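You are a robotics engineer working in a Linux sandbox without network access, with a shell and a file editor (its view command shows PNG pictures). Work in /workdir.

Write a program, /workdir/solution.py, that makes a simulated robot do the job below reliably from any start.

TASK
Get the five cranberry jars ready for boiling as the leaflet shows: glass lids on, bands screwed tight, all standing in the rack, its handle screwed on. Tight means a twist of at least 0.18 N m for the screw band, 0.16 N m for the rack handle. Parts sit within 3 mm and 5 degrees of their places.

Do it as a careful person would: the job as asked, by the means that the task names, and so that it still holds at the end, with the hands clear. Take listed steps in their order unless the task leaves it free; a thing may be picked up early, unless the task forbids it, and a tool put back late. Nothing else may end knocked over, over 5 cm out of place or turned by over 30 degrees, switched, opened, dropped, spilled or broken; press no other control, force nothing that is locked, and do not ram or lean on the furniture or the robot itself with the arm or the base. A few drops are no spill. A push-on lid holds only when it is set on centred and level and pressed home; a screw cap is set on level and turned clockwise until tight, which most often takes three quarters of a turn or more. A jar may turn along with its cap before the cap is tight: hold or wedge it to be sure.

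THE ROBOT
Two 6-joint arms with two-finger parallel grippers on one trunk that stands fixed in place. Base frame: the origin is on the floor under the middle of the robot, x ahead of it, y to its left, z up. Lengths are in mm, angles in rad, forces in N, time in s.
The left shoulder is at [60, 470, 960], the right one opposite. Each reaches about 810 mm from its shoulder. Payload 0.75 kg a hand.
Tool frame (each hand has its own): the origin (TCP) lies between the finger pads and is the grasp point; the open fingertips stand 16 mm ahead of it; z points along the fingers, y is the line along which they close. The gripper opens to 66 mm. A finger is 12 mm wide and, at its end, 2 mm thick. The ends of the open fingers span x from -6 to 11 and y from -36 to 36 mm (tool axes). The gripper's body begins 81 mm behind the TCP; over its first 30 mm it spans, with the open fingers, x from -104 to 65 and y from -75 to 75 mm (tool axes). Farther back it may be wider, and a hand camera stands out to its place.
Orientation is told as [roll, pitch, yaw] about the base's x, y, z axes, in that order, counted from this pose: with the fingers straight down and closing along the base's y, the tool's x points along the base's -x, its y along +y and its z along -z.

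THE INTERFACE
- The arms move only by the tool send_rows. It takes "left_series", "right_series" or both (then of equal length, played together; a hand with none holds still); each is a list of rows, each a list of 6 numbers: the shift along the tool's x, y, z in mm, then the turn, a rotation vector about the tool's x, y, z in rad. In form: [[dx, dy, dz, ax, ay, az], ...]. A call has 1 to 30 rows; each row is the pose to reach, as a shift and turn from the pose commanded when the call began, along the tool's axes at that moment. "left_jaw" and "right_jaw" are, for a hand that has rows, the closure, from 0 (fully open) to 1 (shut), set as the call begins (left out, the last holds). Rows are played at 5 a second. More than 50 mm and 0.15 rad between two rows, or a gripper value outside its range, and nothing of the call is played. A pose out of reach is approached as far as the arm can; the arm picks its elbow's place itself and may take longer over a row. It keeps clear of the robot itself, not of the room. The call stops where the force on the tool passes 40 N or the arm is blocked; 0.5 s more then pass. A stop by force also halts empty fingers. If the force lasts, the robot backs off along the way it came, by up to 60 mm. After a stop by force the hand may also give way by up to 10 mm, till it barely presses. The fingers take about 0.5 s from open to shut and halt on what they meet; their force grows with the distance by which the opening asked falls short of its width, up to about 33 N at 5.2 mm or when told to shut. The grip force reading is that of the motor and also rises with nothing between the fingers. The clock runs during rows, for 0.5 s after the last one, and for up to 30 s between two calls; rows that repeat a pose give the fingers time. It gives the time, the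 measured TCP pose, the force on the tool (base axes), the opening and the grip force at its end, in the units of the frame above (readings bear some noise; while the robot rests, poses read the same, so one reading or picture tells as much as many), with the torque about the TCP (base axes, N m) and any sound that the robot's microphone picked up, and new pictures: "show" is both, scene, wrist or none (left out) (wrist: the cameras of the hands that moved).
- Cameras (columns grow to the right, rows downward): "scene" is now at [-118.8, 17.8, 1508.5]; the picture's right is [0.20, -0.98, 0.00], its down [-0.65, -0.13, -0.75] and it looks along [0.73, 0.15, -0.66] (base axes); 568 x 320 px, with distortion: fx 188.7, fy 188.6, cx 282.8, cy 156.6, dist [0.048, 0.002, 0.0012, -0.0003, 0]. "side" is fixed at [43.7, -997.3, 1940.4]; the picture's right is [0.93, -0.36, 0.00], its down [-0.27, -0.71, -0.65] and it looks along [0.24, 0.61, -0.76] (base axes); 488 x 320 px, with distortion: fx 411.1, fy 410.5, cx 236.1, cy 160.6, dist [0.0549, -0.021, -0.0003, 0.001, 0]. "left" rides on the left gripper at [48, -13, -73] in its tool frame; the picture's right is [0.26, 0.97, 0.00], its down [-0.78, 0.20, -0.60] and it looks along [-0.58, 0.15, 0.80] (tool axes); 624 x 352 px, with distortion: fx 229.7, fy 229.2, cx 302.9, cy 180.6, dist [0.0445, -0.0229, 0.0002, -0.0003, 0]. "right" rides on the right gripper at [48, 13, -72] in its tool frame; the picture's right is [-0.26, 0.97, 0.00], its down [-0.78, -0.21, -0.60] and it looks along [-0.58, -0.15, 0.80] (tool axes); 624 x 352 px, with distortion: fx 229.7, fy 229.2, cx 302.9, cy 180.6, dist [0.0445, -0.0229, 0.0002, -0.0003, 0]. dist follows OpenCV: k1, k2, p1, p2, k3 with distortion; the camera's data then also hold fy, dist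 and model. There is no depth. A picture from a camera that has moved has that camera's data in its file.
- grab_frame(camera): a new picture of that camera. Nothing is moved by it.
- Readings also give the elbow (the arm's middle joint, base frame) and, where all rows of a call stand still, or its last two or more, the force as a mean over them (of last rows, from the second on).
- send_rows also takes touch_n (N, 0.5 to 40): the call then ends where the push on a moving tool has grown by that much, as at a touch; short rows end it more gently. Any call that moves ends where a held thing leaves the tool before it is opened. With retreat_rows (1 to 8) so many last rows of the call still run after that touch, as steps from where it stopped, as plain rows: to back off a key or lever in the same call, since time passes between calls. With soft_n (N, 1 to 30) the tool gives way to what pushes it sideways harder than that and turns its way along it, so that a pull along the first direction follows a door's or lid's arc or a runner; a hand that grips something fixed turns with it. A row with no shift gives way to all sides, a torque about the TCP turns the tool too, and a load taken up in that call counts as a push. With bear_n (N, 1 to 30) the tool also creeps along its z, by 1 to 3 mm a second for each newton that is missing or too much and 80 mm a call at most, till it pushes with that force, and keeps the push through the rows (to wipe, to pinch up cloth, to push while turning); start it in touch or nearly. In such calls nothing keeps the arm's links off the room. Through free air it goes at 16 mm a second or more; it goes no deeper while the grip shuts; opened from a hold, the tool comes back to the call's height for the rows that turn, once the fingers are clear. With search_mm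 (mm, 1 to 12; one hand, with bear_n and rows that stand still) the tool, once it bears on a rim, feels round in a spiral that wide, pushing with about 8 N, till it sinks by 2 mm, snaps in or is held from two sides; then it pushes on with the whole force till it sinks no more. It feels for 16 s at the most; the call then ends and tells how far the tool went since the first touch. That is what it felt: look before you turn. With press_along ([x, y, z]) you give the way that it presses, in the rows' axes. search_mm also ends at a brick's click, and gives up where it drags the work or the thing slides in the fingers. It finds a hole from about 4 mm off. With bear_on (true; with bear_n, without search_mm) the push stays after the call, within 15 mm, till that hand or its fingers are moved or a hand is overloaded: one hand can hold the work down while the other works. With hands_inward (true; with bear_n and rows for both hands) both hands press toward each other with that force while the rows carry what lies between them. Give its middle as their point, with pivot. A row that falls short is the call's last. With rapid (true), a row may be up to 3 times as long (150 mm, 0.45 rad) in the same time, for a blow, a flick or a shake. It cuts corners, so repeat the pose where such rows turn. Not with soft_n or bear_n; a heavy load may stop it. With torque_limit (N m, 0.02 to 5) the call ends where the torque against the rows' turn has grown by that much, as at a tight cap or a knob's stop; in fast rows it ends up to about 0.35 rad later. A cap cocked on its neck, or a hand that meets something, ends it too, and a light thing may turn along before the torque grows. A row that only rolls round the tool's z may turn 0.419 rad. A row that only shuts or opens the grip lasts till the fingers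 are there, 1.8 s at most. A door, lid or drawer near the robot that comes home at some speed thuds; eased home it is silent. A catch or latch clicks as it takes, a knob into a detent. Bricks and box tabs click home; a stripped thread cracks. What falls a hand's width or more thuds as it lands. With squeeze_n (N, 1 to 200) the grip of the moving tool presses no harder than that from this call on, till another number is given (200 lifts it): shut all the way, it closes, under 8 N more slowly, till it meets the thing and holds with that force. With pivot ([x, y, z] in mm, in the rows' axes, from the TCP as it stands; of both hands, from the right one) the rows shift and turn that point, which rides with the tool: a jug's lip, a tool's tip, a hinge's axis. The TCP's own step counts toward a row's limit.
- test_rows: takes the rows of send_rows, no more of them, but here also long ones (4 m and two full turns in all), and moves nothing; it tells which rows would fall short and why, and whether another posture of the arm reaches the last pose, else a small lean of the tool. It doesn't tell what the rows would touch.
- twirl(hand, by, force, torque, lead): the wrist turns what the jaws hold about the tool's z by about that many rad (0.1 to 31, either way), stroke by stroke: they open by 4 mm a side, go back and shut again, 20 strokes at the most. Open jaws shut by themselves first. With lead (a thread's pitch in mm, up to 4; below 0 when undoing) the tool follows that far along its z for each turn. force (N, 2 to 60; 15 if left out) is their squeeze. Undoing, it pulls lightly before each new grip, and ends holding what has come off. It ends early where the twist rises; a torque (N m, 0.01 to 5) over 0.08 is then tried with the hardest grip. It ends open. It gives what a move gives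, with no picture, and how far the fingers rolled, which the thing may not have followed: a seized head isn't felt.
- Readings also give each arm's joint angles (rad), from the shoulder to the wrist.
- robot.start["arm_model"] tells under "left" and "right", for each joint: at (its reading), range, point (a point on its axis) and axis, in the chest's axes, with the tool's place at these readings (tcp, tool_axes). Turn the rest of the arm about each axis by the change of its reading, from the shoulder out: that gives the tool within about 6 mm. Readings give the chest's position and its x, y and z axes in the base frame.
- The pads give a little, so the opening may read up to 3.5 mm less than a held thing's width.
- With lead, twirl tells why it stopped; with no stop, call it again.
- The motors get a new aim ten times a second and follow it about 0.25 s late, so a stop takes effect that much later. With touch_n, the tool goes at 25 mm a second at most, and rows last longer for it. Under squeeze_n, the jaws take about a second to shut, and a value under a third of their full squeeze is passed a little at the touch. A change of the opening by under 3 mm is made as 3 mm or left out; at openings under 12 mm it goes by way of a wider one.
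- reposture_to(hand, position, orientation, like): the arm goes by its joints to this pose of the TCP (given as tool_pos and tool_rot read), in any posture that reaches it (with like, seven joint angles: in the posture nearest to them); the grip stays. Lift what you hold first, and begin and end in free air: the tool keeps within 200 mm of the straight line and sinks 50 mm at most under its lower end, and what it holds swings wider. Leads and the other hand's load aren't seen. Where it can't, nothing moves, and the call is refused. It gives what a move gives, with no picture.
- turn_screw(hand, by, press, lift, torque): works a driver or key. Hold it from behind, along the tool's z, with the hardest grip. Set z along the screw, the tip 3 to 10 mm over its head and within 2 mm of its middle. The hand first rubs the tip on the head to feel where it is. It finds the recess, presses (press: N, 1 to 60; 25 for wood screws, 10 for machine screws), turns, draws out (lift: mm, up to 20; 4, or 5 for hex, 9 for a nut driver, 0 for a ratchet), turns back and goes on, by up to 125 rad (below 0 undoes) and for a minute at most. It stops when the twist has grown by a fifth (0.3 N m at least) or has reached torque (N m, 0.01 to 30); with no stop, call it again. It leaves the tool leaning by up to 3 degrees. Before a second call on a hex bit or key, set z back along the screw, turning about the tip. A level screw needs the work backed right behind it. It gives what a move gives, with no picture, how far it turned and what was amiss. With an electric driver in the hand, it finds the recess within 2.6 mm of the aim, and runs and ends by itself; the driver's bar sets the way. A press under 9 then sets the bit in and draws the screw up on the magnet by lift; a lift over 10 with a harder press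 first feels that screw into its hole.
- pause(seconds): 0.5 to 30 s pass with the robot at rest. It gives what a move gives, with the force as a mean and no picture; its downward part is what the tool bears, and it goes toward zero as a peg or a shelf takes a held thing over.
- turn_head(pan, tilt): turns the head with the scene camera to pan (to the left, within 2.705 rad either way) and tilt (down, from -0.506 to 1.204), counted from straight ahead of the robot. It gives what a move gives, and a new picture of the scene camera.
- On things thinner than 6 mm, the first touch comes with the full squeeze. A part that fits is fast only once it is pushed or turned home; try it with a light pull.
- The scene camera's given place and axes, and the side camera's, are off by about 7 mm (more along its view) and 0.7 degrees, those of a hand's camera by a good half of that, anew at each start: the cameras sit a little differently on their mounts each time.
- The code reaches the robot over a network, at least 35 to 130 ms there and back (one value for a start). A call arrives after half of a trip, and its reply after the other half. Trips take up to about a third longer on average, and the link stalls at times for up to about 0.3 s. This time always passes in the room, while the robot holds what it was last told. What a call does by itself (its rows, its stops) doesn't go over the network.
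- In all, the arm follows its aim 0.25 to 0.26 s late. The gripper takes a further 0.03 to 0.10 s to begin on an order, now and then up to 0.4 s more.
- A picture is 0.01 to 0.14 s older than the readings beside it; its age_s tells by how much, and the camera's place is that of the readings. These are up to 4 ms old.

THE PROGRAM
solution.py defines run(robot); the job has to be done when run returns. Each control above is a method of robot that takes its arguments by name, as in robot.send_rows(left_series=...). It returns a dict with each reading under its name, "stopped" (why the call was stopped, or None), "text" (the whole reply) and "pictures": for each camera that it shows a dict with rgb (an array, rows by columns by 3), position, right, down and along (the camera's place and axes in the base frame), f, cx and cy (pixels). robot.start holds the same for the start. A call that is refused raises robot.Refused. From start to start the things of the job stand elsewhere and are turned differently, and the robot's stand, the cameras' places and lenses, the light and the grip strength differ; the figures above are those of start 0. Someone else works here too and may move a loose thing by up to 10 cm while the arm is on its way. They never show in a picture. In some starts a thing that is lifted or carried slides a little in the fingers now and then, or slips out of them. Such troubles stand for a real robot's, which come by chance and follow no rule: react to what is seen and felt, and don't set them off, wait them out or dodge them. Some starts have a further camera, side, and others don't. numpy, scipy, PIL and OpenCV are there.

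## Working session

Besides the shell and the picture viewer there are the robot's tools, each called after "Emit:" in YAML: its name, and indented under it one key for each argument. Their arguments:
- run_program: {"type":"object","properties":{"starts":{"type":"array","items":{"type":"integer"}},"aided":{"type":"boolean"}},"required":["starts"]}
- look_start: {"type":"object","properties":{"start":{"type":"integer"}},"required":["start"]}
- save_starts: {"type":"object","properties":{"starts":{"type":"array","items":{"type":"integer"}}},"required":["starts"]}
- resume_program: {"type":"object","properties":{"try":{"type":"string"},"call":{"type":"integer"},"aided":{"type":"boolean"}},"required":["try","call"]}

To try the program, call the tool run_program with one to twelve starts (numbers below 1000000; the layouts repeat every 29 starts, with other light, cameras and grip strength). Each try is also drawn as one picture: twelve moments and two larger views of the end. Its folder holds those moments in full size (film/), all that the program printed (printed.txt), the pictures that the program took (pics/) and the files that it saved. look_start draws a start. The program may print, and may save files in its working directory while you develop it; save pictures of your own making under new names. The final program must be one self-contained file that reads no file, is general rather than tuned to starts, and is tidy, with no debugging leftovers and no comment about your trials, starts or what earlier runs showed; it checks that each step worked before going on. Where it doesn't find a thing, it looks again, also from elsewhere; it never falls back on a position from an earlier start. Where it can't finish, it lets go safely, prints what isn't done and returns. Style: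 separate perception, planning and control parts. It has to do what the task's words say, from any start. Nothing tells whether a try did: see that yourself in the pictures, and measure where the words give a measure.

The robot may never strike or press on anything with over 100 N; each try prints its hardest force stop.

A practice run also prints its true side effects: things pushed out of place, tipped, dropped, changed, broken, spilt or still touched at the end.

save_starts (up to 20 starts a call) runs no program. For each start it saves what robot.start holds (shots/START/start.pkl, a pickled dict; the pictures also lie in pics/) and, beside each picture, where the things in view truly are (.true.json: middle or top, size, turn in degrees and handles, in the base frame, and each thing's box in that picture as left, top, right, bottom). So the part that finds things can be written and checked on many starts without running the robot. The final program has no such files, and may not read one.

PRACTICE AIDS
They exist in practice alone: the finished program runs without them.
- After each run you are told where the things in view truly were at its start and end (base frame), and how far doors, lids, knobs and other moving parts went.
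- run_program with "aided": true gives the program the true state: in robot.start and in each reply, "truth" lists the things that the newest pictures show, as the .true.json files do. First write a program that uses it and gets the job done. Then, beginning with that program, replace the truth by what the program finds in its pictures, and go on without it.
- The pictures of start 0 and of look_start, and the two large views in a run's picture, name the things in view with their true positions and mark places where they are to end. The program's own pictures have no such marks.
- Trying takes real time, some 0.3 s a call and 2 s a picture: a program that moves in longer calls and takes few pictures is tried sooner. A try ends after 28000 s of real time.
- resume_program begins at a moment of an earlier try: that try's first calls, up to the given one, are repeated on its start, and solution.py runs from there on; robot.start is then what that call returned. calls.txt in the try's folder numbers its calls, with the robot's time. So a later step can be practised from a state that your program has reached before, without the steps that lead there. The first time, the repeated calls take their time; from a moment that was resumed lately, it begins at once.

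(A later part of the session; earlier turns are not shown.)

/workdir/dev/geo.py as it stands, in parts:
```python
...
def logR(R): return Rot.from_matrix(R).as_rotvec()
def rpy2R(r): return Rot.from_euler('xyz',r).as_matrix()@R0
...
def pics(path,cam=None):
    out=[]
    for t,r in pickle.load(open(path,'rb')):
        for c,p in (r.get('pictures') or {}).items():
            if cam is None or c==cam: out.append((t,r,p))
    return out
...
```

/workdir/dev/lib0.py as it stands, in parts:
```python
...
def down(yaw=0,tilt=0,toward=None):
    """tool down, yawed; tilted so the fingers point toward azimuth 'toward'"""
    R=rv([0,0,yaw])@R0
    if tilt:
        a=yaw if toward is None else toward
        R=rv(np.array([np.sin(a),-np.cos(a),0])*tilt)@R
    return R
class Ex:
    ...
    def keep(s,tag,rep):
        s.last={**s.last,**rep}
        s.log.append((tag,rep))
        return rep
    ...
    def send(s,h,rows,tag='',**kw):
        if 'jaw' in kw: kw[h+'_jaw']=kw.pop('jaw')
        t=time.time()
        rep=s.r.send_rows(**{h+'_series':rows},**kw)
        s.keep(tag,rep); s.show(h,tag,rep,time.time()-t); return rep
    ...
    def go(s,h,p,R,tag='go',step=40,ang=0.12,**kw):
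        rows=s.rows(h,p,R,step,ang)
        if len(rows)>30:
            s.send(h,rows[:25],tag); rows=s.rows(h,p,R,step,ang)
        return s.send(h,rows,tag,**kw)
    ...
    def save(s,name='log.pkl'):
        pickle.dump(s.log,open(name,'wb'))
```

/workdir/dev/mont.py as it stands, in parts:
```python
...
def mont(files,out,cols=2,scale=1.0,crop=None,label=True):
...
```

View /workdir/view/a.png

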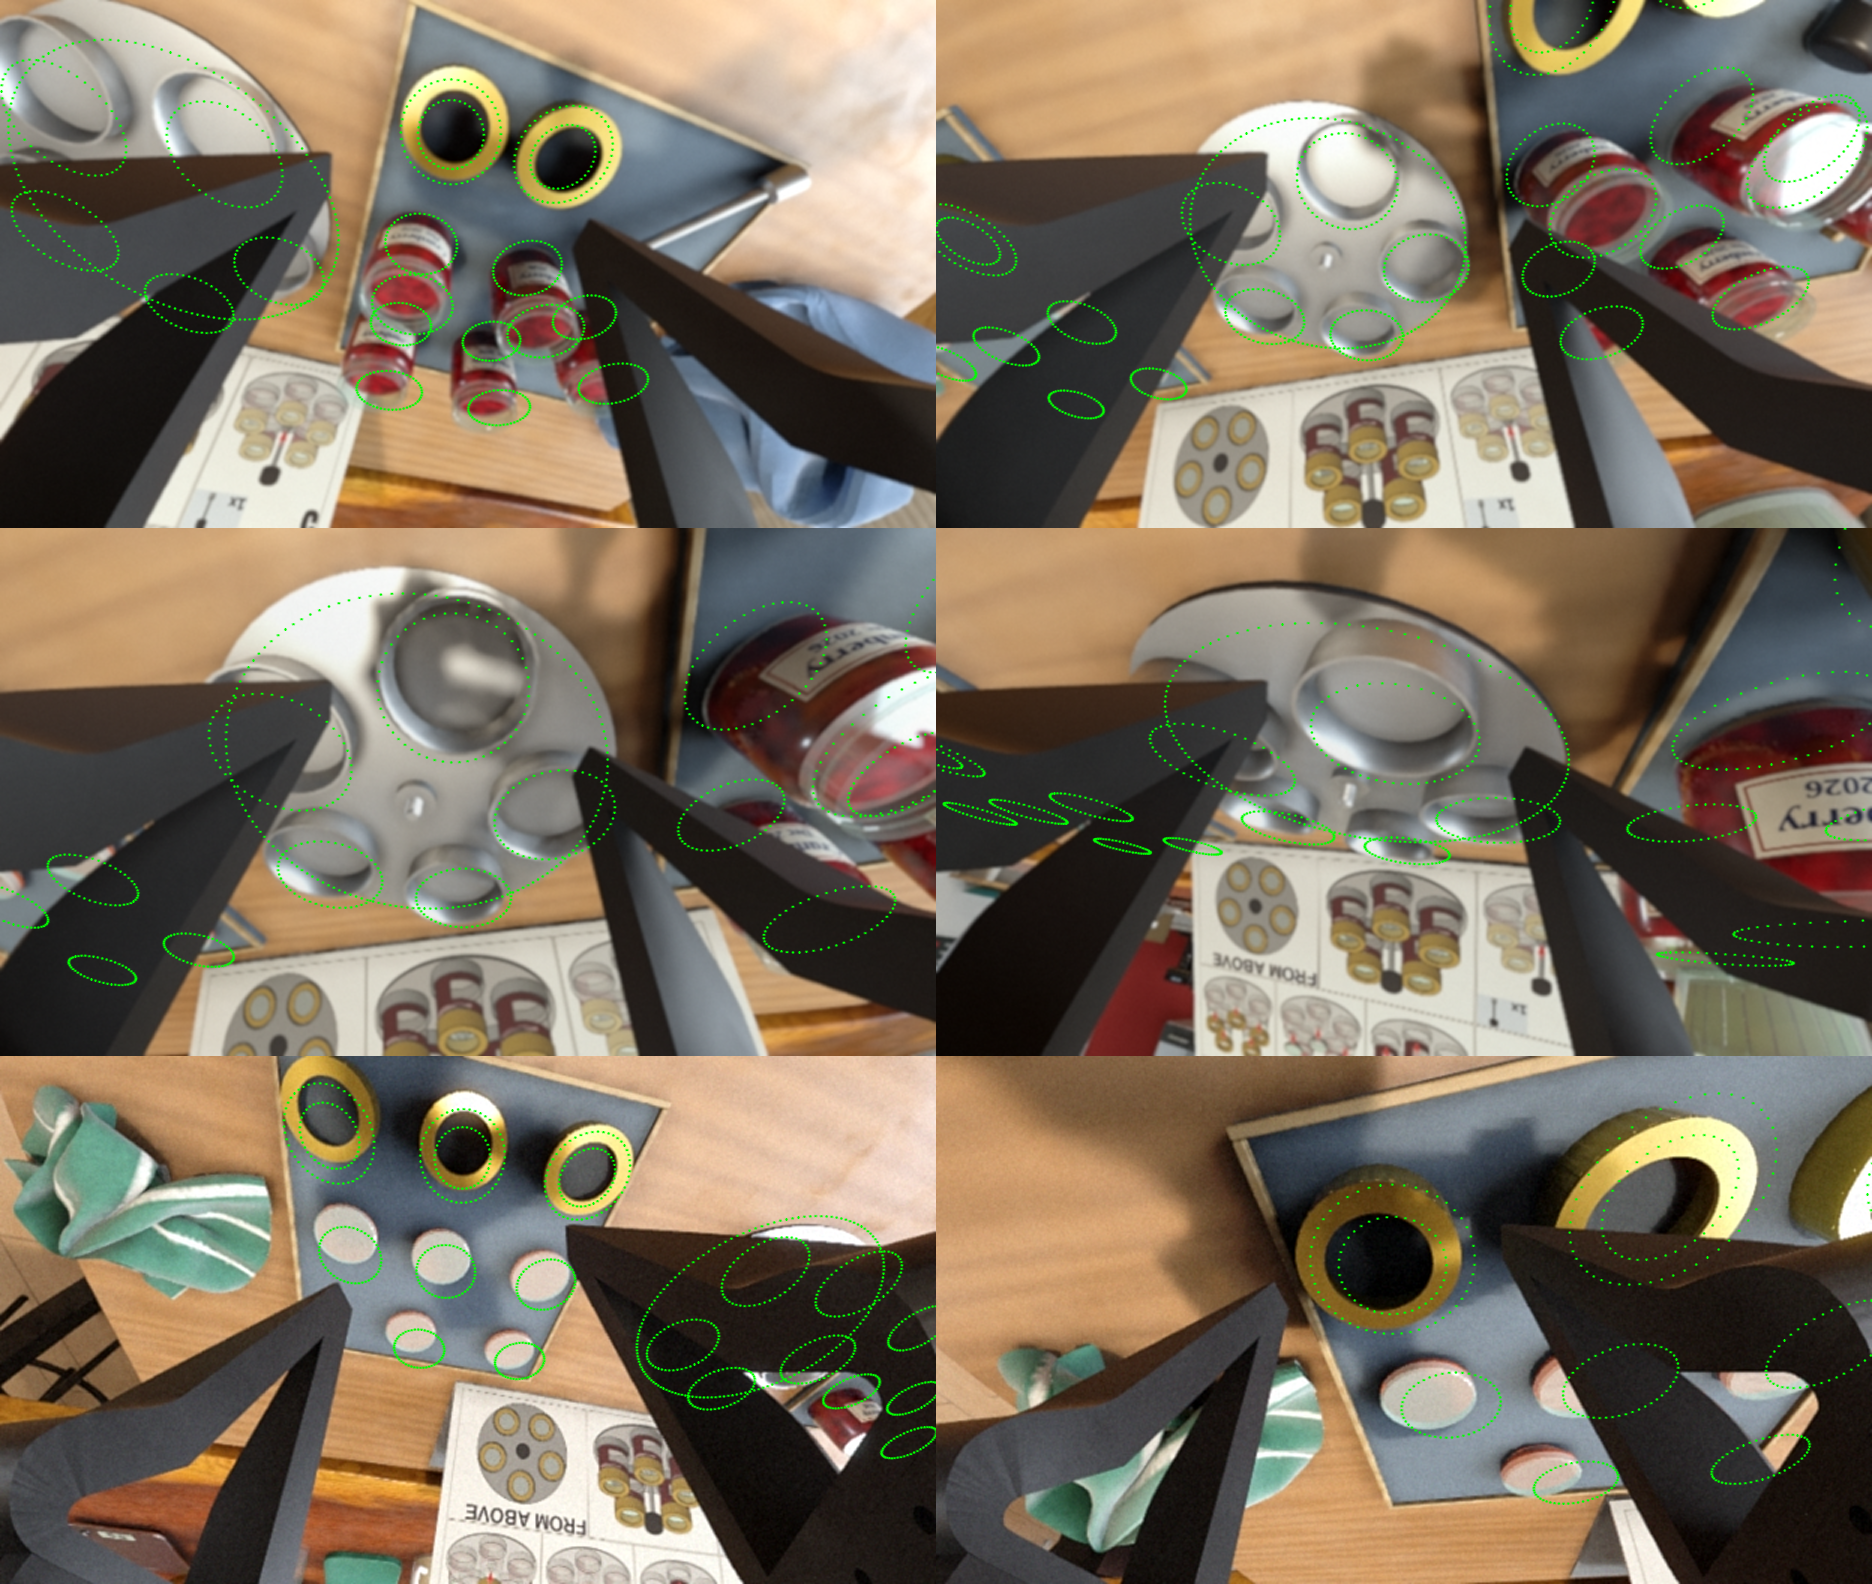

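```bash
cd /workdir; cat > dev/kin.py <<'E'
SH={'left':np.array([60.,470,960]),'right':np.array([60.,-470,960])}
SG={'left':-1.,'right':1.}
def Rz(a): c,s=np.cos(a),np.sin(a); return np.array([[c,-s,0],[s,c,0],[0,0,1]])
def Ry(a): c,s=np.cos(a),np.sin(a); return np.array([[c,0,s],[0,1,0],[-s,0,c]])
def q6(r,h): q=r[h+'_joint angles']; return np.array([q[0],q[1],q[3],q[4],q[5],q[6]])
def fk(h,q,full=False):
    s=SG[h]; A=Rz(s*q[0]); B=A@Ry(q[1]); C=B@Ry(q[2]); D=C@Rz(s*q[3]); E=D@Ry(q[4]); R=E@Rz(s*q[5])
    el=SH[h]+B@[60,0,300]; w=el+C@[0,0,300]; p=w+R@[0,0,200]
    if full: return p,R,[SH[h],SH[h],el,w,w,w],[s*A[:,2],A[:,1],B[:,1],s*C[:,2],D[:,1],s*R[:,2]]
    return p,R
def ik(h,p,R):
    s=SG[h]; w=np.asarray(p,float)-200*R[:,2]-SH[h]; az=np.arctan2(w[1],w[0]); r=np.hypot(w[0],w[1]); d=np.hypot(r,w[2]); a=np.hypot(60,300); b=300
    if d>a+b-0.5: return None
    el=np.pi-np.arccos((a*a+b*b-d*d)/(2*a*b)); sh=np.arctan2(r,w[2])-np.arccos((a*a+d*d-b*b)/(2*a*d))
    off=np.arctan2(60,300); q2=sh-off; q3=el+off
    M=(Rz(az)@Ry(q2+q3)).T@R
    return np.array([s*az,q2,q3,s*np.arctan2(M[1,2],M[0,2]),np.arccos(np.clip(M[2,2],-1,1)),s*np.arctan2(M[2,1],-M[2,0])])
E
cat > dev/t2.py <<'E'
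import sys; sys.path.insert(0,'/workdir/dev')
from geo import *
exec(open('/workdir/dev/kin.py').read())
L=pickle.load(open('/workdir/runs/004_start7/log.pkl','rb'))
for t,r in L[::4]:
    for h in ('left','right'):
        if h+'_joint angles' not in r: continue
        q=q6(r,h); p,R=fk(h,q); Rr=rpy2R(r[h+'_tool_rot'])
        print(h,(p-r[h+'_tool_pos']).round(1),np.degrees(logR(R@Rr.T)).round(2),np.abs(ik(h,r[h+'_tool_pos'],Rr)-q).max().round(4),end=' | ')
    print()
E
python3 dev/t2.py
cat > dev/e2.py <<'E'
def run(robot):
    e=Ex(robot); rng=np.random.default_rng(int(abs(robot.start['left_tool_pos'][0])*10))
    try:
        e.go('left',[250,560,1050],down(0))
        e.go('right',[250,-560,1050],down(0))
        rep=robot.turn_head(pan=0.1,tilt=0.85); e.keep('head',rep)
        T=rep['truth']
        rack=np.array([t['centre'] for t in T if 'rack' in t['name']][0])
        jars=np.mean([t['centre'] for t in T if 'jar' in t['name']],0); lids=np.mean([t['centre'] for t in T if 'lid' in t['name']],0)
        jars[0]=520; lids[0]=520
        for h,tg in (('left',[jars]*6+[rack]*10),('right',[lids]*8+[rack]*6)):
            for c in tg:
                for k in range(1000):
                    az=np.arctan2(*(c-SH[h])[1::-1]); yaw=az+rng.uniform(-1.4,1.4); tilt=rng.choice([0,0,rng.uniform(0,0.5)])
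                    R=down(yaw,tilt,az); z=rng.uniform(870,960)
                    d=R@[-0.45,0,0.89]; cam=c-d*(z+73-c[2])/-d[2]; p=cam-R@[48,0,-73]
                    q=ik(h,p,R)
                    if q is not None and q[2]>0.45 and p[0]<600 and p[0]>260 and q[4]>0.4: break
                else: continue
                e.go(h,p,R,step=50,ang=0.15); e.send(h,[[0]*6],show='wrist')
            e.go(h,[350,-SG[h]*300,1030],down(0),step=50,ang=0.15)
            e.go(h,[250,-SG[h]*560,1050],down(0),step=50,ang=0.15)
    finally:
        e.save()
E
cat dev/lib0.py dev/kin.py dev/e2.py > solution.py
```

```text
left [0.5 0.1 0.1] [ 0.03 -0.03  0.01] 0.0014 | right [-0.   0.2 -1. ] [-0.09  0.02  0.11] 0.0019 | 
left [ 0.3  0.7 -0.6] [0.01 0.1  0.04] 0.0026 | right [ 0.1 -0.   0.1] [0.04 0.04 0.03] 0.0012 | 
left [ 0.4  0.6 -0.7] [0.07 0.06 0.04] 0.0029 | right [-0.2 -0.  -0.3] [0.08 0.1  0.03] 0.0014 | 
left [ 0.4 -0.  -0.4] [-0.04  0.03  0.06] 0.0017 | right [ 0.  -0.  -0.2] [0.02 0.   0.03] 0.001 | 
left [-0.2 -0.5 -0.3] [-0.02  0.02 -0.04] 0.0011 | right [ 0.4 -0.2 -0.4] [ 0.03  0.12 -0.03] 0.003 | 
left [-0.3 -0.5 -0.8] [ 0.09  0.01 -0.04] 0.0037 | right [ 0.3 -0.2 -0.5] [ 0.03  0.12 -0.03] 0.0027 | 
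left [ 0.3 -0.3 -0.4] [-0.04  0.11 -0.06] 0.0042 | right [ 0.5 -0.2 -0.1] [-0.03  0.01  0.09] 0.0019 | 
left [ 0.5 -0.2 -0.6] [ 0.02  0.07 -0.08] 0.003 | right [ 0.5 -0.1 -0.2] [-0.03  0.01  0.09] 0.0018 | 
left [ 0.3 -0.3  0.1] [-0.05  0.11 -0.1 ] 0.002 | right [ 0.2 -0.1 -0.5] [-0.05  0.07  0.02] 0.002 | 
left [0.3 0.6 0.2] [0.09 0.   0.02] 0.0015 | right [ 0.8  0.1 -0.7] [0.07 0.01 0.01] 0.0034 | 
```

Emit:
run_program:
  starts: [1,2,3,22]
  aided: true

```text
start 1: the program ran to its end; ended at 87 s after 67 calls; force stops 0; side effects: none; picture: runs/005_start1/film.png
truly, at the start (base frame, mm): preserving rack middle [572.0, 94.0, 756.0], turned -94.0 degrees; cranberry jar middle [623.0, 375.0, 785.0], turned -90.0 degrees; glass sealing lid middle [623.0, -89.0, 757.0], turned -90.0 degrees; cranberry jar middle [623.0, 289.0, 785.0], turned -90.0 degrees; glass sealing lid middle [646.0, -251.0, 757.0], turned 96.0 degrees; cranberry jar middle [535.0, 461.0, 785.0], turned -90.0 degrees; glass sealing lid middle [552.0, -249.0, 757.0], turned -126.0 degrees; cranberry jar middle [535.0, 375.0, 785.0], turned -90.0 degrees; glass sealing lid middle [535.0, -89.0, 757.0], turned -90.0 degrees; cranberry jar middle [535.0, 289.0, 785.0], turned -90.0 degrees; glass sealing lid middle [637.0, -173.0, 757.0], turned -180.0 degrees; screw band middle [447.0, 375.0, 761.0], turned -90.0 degrees; screw band middle [455.0, 282.0, 761.0], turned -138.0 degrees; screw band middle [447.0, -89.0, 761.0], turned -90.0 degrees; screw band middle [447.0, -175.0, 761.0], turned -90.0 degrees; screw band middle [447.0, -261.0, 761.0], turned -90.0 degrees
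truly, at the end (base frame, mm): preserving rack middle [572.0, 94.0, 756.0], turned -94.0 degrees; cranberry jar middle [623.0, 375.0, 785.0], turned -90.0 degrees; glass sealing lid middle [623.0, -89.0, 757.0], turned -90.0 degrees; cranberry jar middle [623.0, 289.0, 785.0], turned -90.0 degrees; glass sealing lid middle [646.0, -251.0, 757.0], turned 96.0 degrees; cranberry jar middle [535.0, 461.0, 785.0], turned -90.0 degrees; glass sealing lid middle [552.0, -249.0, 757.0], turned -126.0 degrees; cranberry jar middle [535.0, 375.0, 785.0], turned -90.0 degrees; glass sealing lid middle [535.0, -89.0, 757.0], turned -90.0 degrees; cranberry jar middle [535.0, 289.0, 785.0], turned -90.0 degrees; glass sealing lid middle [637.0, -173.0, 757.0], turned -180.0 degrees; screw band middle [447.0, 375.0, 761.0], turned -90.0 degrees; screw band middle [455.0, 282.0, 761.0], turned -138.0 degrees; screw band middle [447.0, -89.0, 761.0], turned -90.0 degrees; screw band middle [447.0, -175.0, 761.0], turned -90.0 degrees; screw band middle [447.0, -261.0, 761.0], turned -90.0 degrees
0.1 stop None (2.0s)
go right t 66.0 pos [493.5, -216.7, 888.2] rot [0.009, 0.0, 1.058] F [1.9, 2.3, -2.0] T [-0.05, -0.06, -0.02] w 66.0 0.1 stop None (2.0s)
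 right t 66.8 pos [493.6, -216.7, 888.3] rot [0.009, 0.0, 1.059] F [2.8, 1.7, -1.2] T [-0.01, -0.05, -0.02] w 66.0 0.1 stop None (2.3s)
go right t 67.7 pos [475.2, -221.0, 897.4] rot [-0.014, -0.054, 0.822] F [5.8, 3.1, 0.6] T [0.0, 0.04, 0.04] w 66.0 0.1 stop None (0.9s)
 right t 68.5 pos [474.8, -221.1, 897.3] rot [-0.016, -0.054, 0.822] F [5.9, 3.3, -1.4] T [0.01, 0.09, 0.04] w 66.0 0.1 stop None (1.7s)
go right t 69.8 pos [435.9, -65.4, 931.9] rot [-0.042, -0.415, 0.909] F [-3.2, -1.5, -0.9] T [-0.04, 0.07, 0.02] w 66.0 0.0 stop None (1.2s)
 right t 70.6 pos [437.3, -64.6, 933.3] rot [-0.044, -0.422, 0.908] F [-2.9, -4.2, -1.5] T [0.01, 0.06, 0.03] w 66.0 0.1 stop None (2.0s)
go right t 71.4 pos [453.1, -44.9, 973.4] rot [-0.017, -0.29, 0.89] F [-4.5, -5.5, -0.5] T [-0.07, 0.0, 0.11] w 66.0 0.1 stop None (0.7s)
 right t 72.1 pos [452.9, -44.6, 974.0] rot [-0.016, -0.285, 0.89] F [-6.4, -6.4, -1.7] T [0.0, -0.08, 0.06] w 66.0 0.1 stop None (2.1s)
go right t 73.7 pos [433.6, 14.9, 926.5] rot [0.225, -0.337, 0.23] F [0.5, 0.0, 1.9] T [-0.06, 0.06, 0.04] w 66.0 0.1 stop None (1.3s)
 right t 74.4 pos [433.6, 14.9, 925.8] rot [0.225, -0.337, 0.229] F [0.1, -0.5, 1.7] T [-0.07, 0.08, 0.03] w 66.0 0.0 stop None (1.9s)
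go right t 77.4 pos [552.9, -31.5, 896.6] rot [-0.415, -0.152, 2.075] F [-7.8, -6.0, -1.1] T [0.02, -0.07, -0.06] w 66.0 0.0 stop None (2.4s)
 right t 78.1 pos [553.0, -31.3, 896.9] rot [-0.415, -0.152, 2.077] F [-8.5, -6.4, -1.4] T [0.03, -0.07, -0.05] w 66.0 0.0 stop None (2.5s)
go right t 80.1 pos [435.2, -123.6, 956.6] rot [-0.14, -0.448, 1.147] F [3.9, 3.2, -0.6] T [0.06, -0.06, 0.02] w 66.0 0.1 stop None (1.7s)
 right t 80.9 pos [434.4, -124.3, 956.0] rot [-0.138, -0.447, 1.143] F [3.9, 3.3, -0.4] T [0.04, -0.04, 0.05] w 66.0 0.2 stop None (1.8s)
go right t 82.6 pos [438.5, 15.7, 918.5] rot [0.19, -0.33, 0.288] F [-5.2, -6.9, -0.6] T [0.0, 0.02, 0.03] w 66.0 0.1 stop None (1.5s)
 right t 83.4 pos [439.2, 16.3, 919.0] rot [0.19, -0.33, 0.284] F [-3.9, -6.5, -0.1] T [0.03, -0.04, 0.05] w 66.0 0.0 stop None (2.3s)
go right t 85.3 pos [350.1, -296.9, 1029.6] rot [0.016, -0.005, 0.0] F [2.2, 2.0, 1.2] T [0.07, -0.02, -0.02] w 66.0 0.1 stop None (1.8s)
go right t 87.1 pos [249.0, -562.1, 1048.6] rot [0.014, 0.002, 0.002] F [2.6, -1.6, 0.6] T [0.04, -0.04, -0.01] w 66.0 0.1 stop None (1.8s)

start 2: the program ran to its end; ended at 105 s after 67 calls; force stops 0; side effects: none; picture: runs/005_start2/film.png
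truly, at the start (base frame, mm): preserving rack middle [495.0, 70.0, 756.0], turned -89.0 degrees; cranberry jar middle [623.0, 325.0, 785.0], turned -90.0 degrees; glass sealing lid middle [623.0, -139.0, 757.0], turned -90.0 degrees; cranberry jar middle [623.0, 239.0, 785.0], turned -90.0 degrees; glass sealing lid middle [551.0, -325.0, 757.0], turned -93.0 degrees; cranberry jar middle [535.0, 411.0, 785.0], turned -90.0 degrees; glass sealing lid middle [646.0, -297.0, 757.0], turned -47.0 degrees; cranberry jar middle [535.0, 325.0, 785.0], turned -90.0 degrees; glass sealing lid middle [535.0, -139.0, 757.0], turned -90.0 degrees; cranberry jar middle [535.0, 239.0, 785.0], turned -90.0 degrees; glass sealing lid middle [553.0, -251.0, 757.0], turned 42.0 degrees; screw band middle [433.0, 381.0, 761.0], turned -163.0 degrees; screw band middle [447.0, 239.0, 761.0], turned -90.0 degrees; screw band middle [447.0, -139.0, 761.0], turned -90.0 degrees; screw band middle [447.0, -225.0, 761.0], turned -90.0 degrees; screw band middle [447.0, -311.0, 761.0], turned -90.0 degrees
truly, at the end (base frame, mm): preserving rack middle [495.0, 70.0, 756.0], turned -89.0 degrees; cranberry jar middle [623.0, 325.0, 785.0], turned -90.0 degrees; glass sealing lid middle [623.0, -139.0, 757.0], turned -90.0 degrees; cranberry jar middle [623.0, 239.0, 785.0], turned -90.0 degrees; glass sealing lid middle [551.0, -325.0, 757.0], turned -93.0 degrees; cranberry jar middle [535.0, 411.0, 785.0], turned -90.0 degrees; glass sealing lid middle [646.0, -297.0, 757.0], turned -47.0 degrees; cranberry jar middle [535.0, 325.0, 785.0], turned -90.0 degrees; glass sealing lid middle [535.0, -139.0, 757.0], turned -90.0 degrees; cranberry jar middle [535.0, 239.0, 785.0],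 turned -90.0 degrees; glass sealing lid middle [553.0, -251.0, 757.0], turned 42.0 degrees; screw band middle [433.0, 381.0, 761.0], turned -163.0 degrees; screw band middle [447.0, 239.0, 761.0], turned -90.0 degrees; screw band middle [447.0, -139.0, 761.0], turned -90.0 degrees; screw band middle [447.0, -225.0, 761.0], turned -90.0 degrees; screw band middle [447.0, -311.0, 761.0], turned -90.0 degrees
.4s)
go right t 80.2 pos [441.0, -361.6, 927.4] rot [-0.328, -0.229, 1.485] F [3.4, 1.5, -0.2] T [0.01, 0.0, -0.01] w 65.9 0.1 stop None (1.0s)
 right t 81.0 pos [439.3, -361.5, 927.3] rot [-0.328, -0.23, 1.484] F [4.5, 1.0, -1.0] T [-0.04, 0.09, 0.0] w 65.9 0.0 stop None (2.1s)
go right t 81.9 pos [422.9, -388.6, 961.5] rot [-0.344, -0.239, 1.459] F [4.2, 1.7, 0.8] T [0.0, -0.02, -0.02] w 65.9 0.2 stop None (0.7s)
 right t 82.7 pos [422.0, -388.3, 961.8] rot [-0.342, -0.241, 1.459] F [4.7, 1.5, 0.3] T [-0.01, -0.05, -0.02] w 65.9 0.1 stop None (1.9s)
go right t 85.0 pos [394.5, -0.2, 903.3] rot [0.107, -0.243, 0.396] F [-3.5, -5.6, -0.6] T [-0.03, -0.04, 0.05] w 65.9 0.0 stop None (2.0s)
 right t 85.9 pos [395.1, 0.7, 903.2] rot [0.108, -0.243, 0.395] F [-4.5, -6.2, -0.7] T [0.02, -0.04, 0.05] w 65.9 0.0 stop None (2.6s)
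go right t 88.1 pos [456.4, -58.3, 892.5] rot [-0.218, -0.277, 1.585] F [5.0, 5.5, -0.7] T [-0.02, 0.05, -0.03] w 65.9 0.1 stop None (1.8s)
 right t 89.0 pos [456.0, -58.5, 892.4] rot [-0.218, -0.277, 1.587] F [4.0, 5.2, -1.1] T [-0.06, 0.04, -0.05] w 65.9 0.1 stop None (2.1s)
go right t 91.4 pos [372.4, -8.8, 909.0] rot [0.227, -0.319, 0.236] F [3.7, 4.9, -0.4] T [-0.08, 0.07, -0.02] w 65.9 0.1 stop None (2.1s)
 right t 92.3 pos [372.5, -8.9, 909.1] rot [0.227, -0.319, 0.234] F [3.4, 5.3, 0.4] T [-0.01, 0.06, 0.01] w 65.9 0.1 stop None (2.4s)
go right t 94.5 pos [463.8, -12.7, 908.5] rot [-0.086, -0.164, 1.419] F [-6.4, -7.8, -1.9] T [0.05, 0.03, -0.05] w 65.9 0.1 stop None (1.9s)
 right t 95.4 pos [464.1, -12.5, 908.5] rot [-0.086, -0.164, 1.423] F [-6.9, -7.2, -1.6] T [0.12, 0.0, -0.07] w 65.9 0.1 stop None (2.0s)
go right t 97.0 pos [328.7, -120.3, 950.3] rot [0.058, -0.461, 0.759] F [2.6, 3.2, 0.2] T [0.03, 0.03, -0.01] w 65.9 0.1 stop None (1.6s)
 right t 97.9 pos [327.9, -121.4, 949.6] rot [0.054, -0.463, 0.759] F [3.3, 3.3, 0.3] T [-0.04, 0.06, 0.0] w 65.9 0.0 stop None (3.0s)
go right t 99.5 pos [433.3, -106.7, 970.3] rot [-0.19, -0.279, 1.523] F [-4.3, -3.5, -0.8] T [0.01, 0.03, -0.04] w 65.9 0.1 stop None (2.2s)
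 right t 100.4 pos [433.7, -106.4, 970.4] rot [-0.19, -0.279, 1.526] F [-3.4, -3.5, -0.7] T [0.09, -0.03, -0.08] w 65.9 0.2 stop None (2.3s)
go right t 103.2 pos [355.0, -296.6, 1028.0] rot [-0.002, -0.002, 0.017] F [2.9, 1.7, 1.8] T [-0.01, -0.05, 0.09] w 65.9 0.0 stop None (3.0s)
go right t 105.0 pos [246.9, -559.8, 1048.7] rot [0.017, 0.0, -0.014] F [2.1, -1.4, 1.6] T [0.01, -0.05, -0.04] w 65.9 0.0 stop None (2.7s)

start 3: the program ran to its end; ended at 96 s after 67 calls; force stops 0; side effects: none; picture: runs/005_start3/film.png
truly, at the start (base frame, mm): preserving rack middle [564.0, 114.0, 756.0], turned -89.0 degrees; cranberry jar middle [623.0, 375.0, 785.0], turned -90.0 degrees; glass sealing lid middle [623.0, -89.0, 757.0], turned -90.0 degrees; cranberry jar middle [624.0, 302.0, 785.0], turned -177.0 degrees; glass sealing lid middle [646.0, -163.0, 757.0], turned 32.0 degrees; cranberry jar middle [458.0, 423.0, 785.0], turned 169.0 degrees; glass sealing lid middle [604.0, -269.0, 757.0], turned 81.0 degrees; cranberry jar middle [535.0, 375.0, 785.0], turned -90.0 degrees; glass sealing lid middle [535.0, -89.0, 757.0], turned -90.0 degrees; cranberry jar middle [535.0, 289.0, 785.0], turned -90.0 degrees; glass sealing lid middle [528.0, -225.0, 757.0], turned 72.0 degrees; screw band middle [281.0, 377.0, 755.0], turned -80.0 degrees; screw band middle [447.0, 289.0, 761.0], turned -90.0 degrees; screw band middle [447.0, -89.0, 761.0], turned -90.0 degrees; screw band middle [447.0, -175.0, 761.0], turned -90.0 degrees; screw band middle [447.0, -261.0, 761.0], turned -90.0 degrees
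truly, at the end (base frame, mm): preserving rack middle [564.0, 114.0, 756.0], turned -89.0 degrees; cranberry jar middle [623.0, 375.0, 785.0], turned -90.0 degrees; glass sealing lid middle [623.0, -89.0, 757.0], turned -90.0 degrees; cranberry jar middle [624.0, 302.0, 785.0], turned -177.0 degrees; glass sealing lid middle [646.0, -163.0, 757.0], turned 32.0 degrees; cranberry jar middle [458.0, 423.0, 785.0], turned 169.0 degrees; glass sealing lid middle [604.0, -269.0, 757.0], turned 81.0 degrees; cranberry jar middle [535.0, 375.0, 785.0], turned -90.0 degrees; glass sealing lid middle [535.0, -89.0, 757.0], turned -90.0 degrees; cranberry jar middle [535.0, 289.0, 785.0], turned -90.0 degrees; glass sealing lid middle [528.0, -225.0, 757.0], turned 72.0 degrees; screw band middle [281.0, 377.0, 755.0], turned -80.0 degrees; screw band middle [447.0, 289.0, 761.0], turned -90.0 degrees; screw band middle [447.0, -89.0, 761.0], turned -90.0 degrees; screw band middle [447.0, -175.0, 761.0], turned -90.0 degrees; screw band middle [447.0, -261.0, 761.0], turned -90.0 degrees
None (2.9s)
go right t 70.6 pos [455.1, -161.1, 902.8] rot [0.012, -0.003, -0.072] F [-5.5, -3.9, -0.2] T [0.01, 0.03, -0.1] w 66.0 0.0 stop None (1.5s)
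 right t 71.3 pos [455.6, -160.9, 902.6] rot [0.01, -0.002, -0.07] F [-4.4, -2.9, -0.7] T [0.05, 0.0, -0.1] w 66.0 0.0 stop None (1.9s)
go right t 72.1 pos [472.6, -168.8, 873.9] rot [-0.003, 0.005, 0.017] F [-5.6, -3.9, -0.2] T [0.0, 0.07, -0.1] w 66.0 0.1 stop None (0.8s)
 right t 72.9 pos [473.3, -168.1, 873.4] rot [-0.002, 0.003, 0.021] F [-7.0, -3.0, 1.0] T [0.0, 0.03, -0.09] w 66.0 0.1 stop None (1.9s)
go right t 74.5 pos [412.9, 51.9, 939.6] rot [0.241, -0.237, 0.049] F [-5.2, -7.9, -0.9] T [0.0, 0.0, 0.05] w 66.0 0.0 stop None (1.4s)
 right t 75.3 pos [414.5, 52.3, 940.6] rot [0.237, -0.241, 0.047] F [-4.5, -8.5, -1.4] T [0.05, -0.02, 0.07] w 66.0 0.0 stop None (2.6s)
go right t 78.1 pos [505.6, -96.2, 955.7] rot [-0.316, -0.302, 1.698] F [4.5, 5.5, 0.5] T [-0.09, 0.02, -0.06] w 66.0 0.1 stop None (2.2s)
 right t 78.8 pos [505.2, -96.3, 956.0] rot [-0.316, -0.304, 1.7] F [5.9, 5.5, 1.3] T [-0.05, 0.05, -0.06] w 66.0 0.0 stop None (2.2s)
go right t 81.6 pos [417.3, 41.8, 913.1] rot [0.36, -0.341, 0.004] F [-2.7, -6.5, -0.7] T [-0.08, 0.02, -0.01] w 66.0 0.0 stop None (2.5s)
 right t 82.4 pos [417.5, 42.1, 913.1] rot [0.359, -0.339, 0.002] F [-4.1, -5.6, -0.8] T [-0.04, 0.06, 0.05] w 66.0 0.1 stop None (2.5s)
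go right t 85.5 pos [527.8, -41.5, 927.8] rot [-0.34, -0.264, 1.799] F [-6.8, -5.6, -0.8] T [-0.03, -0.03, -0.04] w 66.0 0.0 stop None (2.6s)
 right t 86.3 pos [527.7, -40.2, 927.7] rot [-0.34, -0.267, 1.806] F [-4.2, -2.7, -0.3] T [-0.05, 0.05, -0.05] w 66.0 0.0 stop None (1.8s)
go right t 88.5 pos [385.8, -63.5, 963.5] rot [0.065, -0.414, 0.693] F [4.6, 4.3, -0.4] T [0.0, -0.02, 0.05] w 66.0 0.0 stop None (1.8s)
 right t 89.3 pos [385.8, -64.6, 962.9] rot [0.061, -0.413, 0.686] F [3.5, 4.9, -0.6] T [-0.02, 0.03, 0.06] w 66.0 0.0 stop None (2.5s)
go right t 91.3 pos [427.9, 76.7, 921.8] rot [0.44, -0.174, -0.356] F [-4.8, -8.0, -0.8] T [-0.02, 0.08, 0.04] w 66.0 0.0 stop None (1.9s)
 right t 92.0 pos [428.6, 77.2, 922.0] rot [0.443, -0.173, -0.367] F [-6.6, -9.0, -1.0] T [0.02, -0.02, 0.07] w 66.0 0.0 stop None (2.0s)
go right t 94.4 pos [350.3, -294.7, 1026.2] rot [0.017, 0.004, -0.003] F [3.4, 3.2, 1.0] T [0.1, -0.01, -0.06] w 66.0 0.0 stop None (2.4s)
go right t 96.3 pos [247.9, -563.0, 1049.4] rot [0.016, -0.002, -0.002] F [1.7, -0.2, -0.6] T [0.0, -0.03, -0.08] w 66.0 0.0 stop None (3.0s)

start 22: the program ran to its end; ended at 95 s after 67 calls; force stops 0; side effects: none; picture: runs/005_start22/film.png
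truly, at the start (base frame, mm): preserving rack middle [508.0, -6.0, 756.0], turned 5.0 degrees; cranberry jar middle [612.0, 267.0, 785.0], turned -84.0 degrees; glass sealing lid middle [601.0, -203.0, 757.0], turned 102.0 degrees; cranberry jar middle [623.0, 189.0, 785.0], turned -90.0 degrees; glass sealing lid middle [623.0, -275.0, 757.0], turned -90.0 degrees; cranberry jar middle [535.0, 361.0, 785.0], turned -90.0 degrees; glass sealing lid middle [600.0, -353.0, 757.0], turned 92.0 degrees; cranberry jar middle [535.0, 275.0, 785.0], turned -90.0 degrees; glass sealing lid middle [535.0, -189.0, 757.0], turned -90.0 degrees; cranberry jar middle [535.0, 189.0, 785.0], turned -90.0 degrees; glass sealing lid middle [535.0, -275.0, 757.0], turned -90.0 degrees; screw band middle [330.0, 283.0, 755.0], turned 92.0 degrees; screw band middle [447.0, 189.0, 761.0], turned -90.0 degrees; screw band middle [435.0, -197.0, 761.0], turned -14.0 degrees; screw band middle [447.0, -275.0, 761.0], turned -90.0 degrees; screw band middle [469.0, -354.0, 761.0], turned -88.0 degrees
truly, at the end (base frame, mm): preserving rack middle [508.0, -6.0, 756.0], turned 5.0 degrees; cranberry jar middle [612.0, 267.0, 785.0], turned -84.0 degrees; glass sealing lid middle [601.0, -203.0, 757.0], turned 102.0 degrees; cranberry jar middle [623.0, 189.0, 785.0], turned -90.0 degrees; glass sealing lid middle [623.0, -275.0, 757.0], turned -90.0 degrees; cranberry jar middle [535.0, 361.0, 785.0], turned -90.0 degrees; glass sealing lid middle [600.0, -353.0, 757.0], turned 92.0 degrees; cranberry jar middle [535.0, 275.0, 785.0], turned -90.0 degrees; glass sealing lid middle [535.0, -189.0, 757.0], turned -90.0 degrees; cranberry jar middle [535.0, 189.0, 785.0], turned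 -90.0 degrees; glass sealing lid middle [535.0, -275.0, 757.0], turned -90.0 degrees; screw band middle [330.0, 283.0, 755.0], turned 92.0 degrees; screw band middle [447.0, 189.0, 761.0], turned -90.0 degrees; screw band middle [435.0, -197.0, 761.0], turned -14.0 degrees; screw band middle [447.0, -275.0, 761.0], turned -90.0 degrees; screw band middle [469.0, -354.0, 761.0], turned -88.0 degrees
(1.7s)
go right t 72.1 pos [285.2, -332.7, 982.8] rot [0.094, -0.403, 0.199] F [1.5, 1.8, 0.9] T [0.06, -0.06, -0.06] w 66.0 0.2 stop None (2.1s)
 right t 72.8 pos [284.9, -334.1, 982.2] rot [0.089, -0.403, 0.201] F [3.1, 1.6, 0.6] T [0.06, 0.01, -0.01] w 66.0 0.1 stop None (2.8s)
go right t 74.4 pos [464.4, -310.8, 919.4] rot [0.005, 0.0, 0.824] F [-3.6, -1.0, -1.4] T [0.03, 0.06, -0.07] w 66.0 0.1 stop None (1.2s)
 right t 75.1 pos [465.4, -310.5, 919.3] rot [0.005, 0.005, 0.827] F [-4.8, -1.6, -0.7] T [0.07, 0.01, -0.08] w 66.0 0.1 stop None (2.0s)
go right t 76.9 pos [431.4, -50.4, 951.0] rot [-0.01, 0.0, 0.496] F [-5.7, -6.8, -1.6] T [-0.04, -0.02, 0.03] w 66.0 0.1 stop None (1.7s)
 right t 77.6 pos [431.8, -50.0, 951.5] rot [-0.009, 0.0, 0.494] F [-6.8, -7.6, -2.4] T [0.04, -0.01, 0.04] w 66.0 0.1 stop None (2.0s)
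go right t 79.4 pos [399.5, -21.9, 904.3] rot [0.223, -0.14, -0.237] F [3.6, 5.6, -0.9] T [-0.03, 0.01, 0.05] w 66.0 0.1 stop None (1.9s)
 right t 80.1 pos [399.7, -22.0, 904.3] rot [0.225, -0.141, -0.239] F [5.7, 7.1, -1.6] T [-0.06, 0.06, 0.04] w 66.0 0.0 stop None (1.9s)
go right t 83.0 pos [480.3, -79.9, 894.1] rot [-0.125, -0.171, 1.452] F [-5.1, -4.3, -1.5] T [0.01, -0.02, -0.04] w 66.0 0.0 stop None (2.6s)
 right t 83.9 pos [480.6, -79.7, 894.1] rot [-0.124, -0.17, 1.454] F [-6.6, -4.5, -0.8] T [0.03, -0.05, -0.08] w 66.0 0.0 stop None (2.7s)
go right t 84.8 pos [430.8, -141.1, 924.9] rot [-0.122, -0.29, 1.217] F [3.6, 2.9, -0.5] T [0.04, -0.04, 0.02] w 66.0 0.0 stop None (0.8s)
 right t 85.6 pos [429.1, -142.6, 923.9] rot [-0.122, -0.288, 1.215] F [4.1, 4.3, -0.3] T [-0.03, 0.03, 0.08] w 66.0 0.1 stop None (2.0s)
go right t 88.3 pos [394.0, -31.8, 907.6] rot [0.37, -0.173, -0.361] F [-3.3, -5.8, 0.3] T [0.03, -0.04, 0.04] w 66.0 0.0 stop None (2.5s)
 right t 89.0 pos [394.4, -31.0, 907.7] rot [0.37, -0.173, -0.363] F [-3.3, -4.1, -0.1] T [0.01, -0.01, 0.04] w 66.0 0.1 stop None (3.0s)
go right t 90.1 pos [389.8, -10.2, 931.5] rot [0.307, -0.098, -0.482] F [-3.6, -5.8, 0.1] T [0.06, -0.02, 0.04] w 66.0 0.1 stop None (1.4s)
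 right t 90.8 pos [389.9, -10.2, 931.5] rot [0.307, -0.098, -0.485] F [-2.9, -6.7, 0.0] T [0.01, -0.03, 0.08] w 66.0 0.0 stop None (2.3s)
go right t 92.9 pos [351.8, -295.4, 1025.2] rot [0.012, 0.009, 0.0] F [3.9, 3.1, 1.0] T [-0.04, -0.02, -0.03] w 66.0 0.0 stop None (2.1s)
go right t 94.6 pos [250.5, -560.3, 1048.6] rot [0.016, -0.007, -0.004] F [1.7, -0.9, 0.4] T [0.04, -0.05, -0.08] w 66.0 0.1 stop None (2.1s)
```

```bash
ls /workdir/runs
```

```text
003_start7
004_start7
005_start1
005_start2
005_start22
005_start3
```

```bash
cd /workdir; cat > dev/t3.py <<'E'
import sys; sys.path.insert(0,'/workdir/dev')
from geo import *; from mont import mont
import glob
for h in ('left','right'):
    st=np.array([cv2.imread(f'/workdir/shots/{s}/pics/000_{h}.png') for s in range(40)])
    cv2.imwrite(f'/workdir/view/med_{h}.png',np.median(st,0).astype(np.uint8))
ims=[]
for run in ['005_start1','005_start2','005_start3','005_start22']:
    L=pics(f'/workdir/runs/{run}/log.pkl','left')
    ims+=[L[k][2]['rgb'][...,::-1] for k in (1,3,7,10)]
    L=pics(f'/workdir/runs/{run}/log.pkl','right')
    ims+=[L[k][2]['rgb'][...,::-1] for k in (2,11)]
mont(ims,'/workdir/view/a.png',4,0.75)
L=pics('/workdir/runs/004_start7/log.pkl','right')
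ims=[]
for k in (1,5,6):
    im=L[k][2]['rgb'][...,::-1].astype(float)/255
    im=(im**0.45*255).astype(np.uint8); im=cv2.resize(im[80:,130:490],None,fx=2.5,fy=2.5,interpolation=cv2.INTER_CUBIC); ims.append(im)
im=cv2.imread('/workdir/shots/19/pics/000_left.png')/255.; im=(im**0.6*255).astype(np.uint8); ims.append(cv2.resize(im[80:,130:490],None,fx=2.5,fy=2.5,interpolation=cv2.INTER_CUBIC))
mont(ims,'/workdir/view/b.png',2)
E
python3 dev/t3.py
```

```text
(no output)
```

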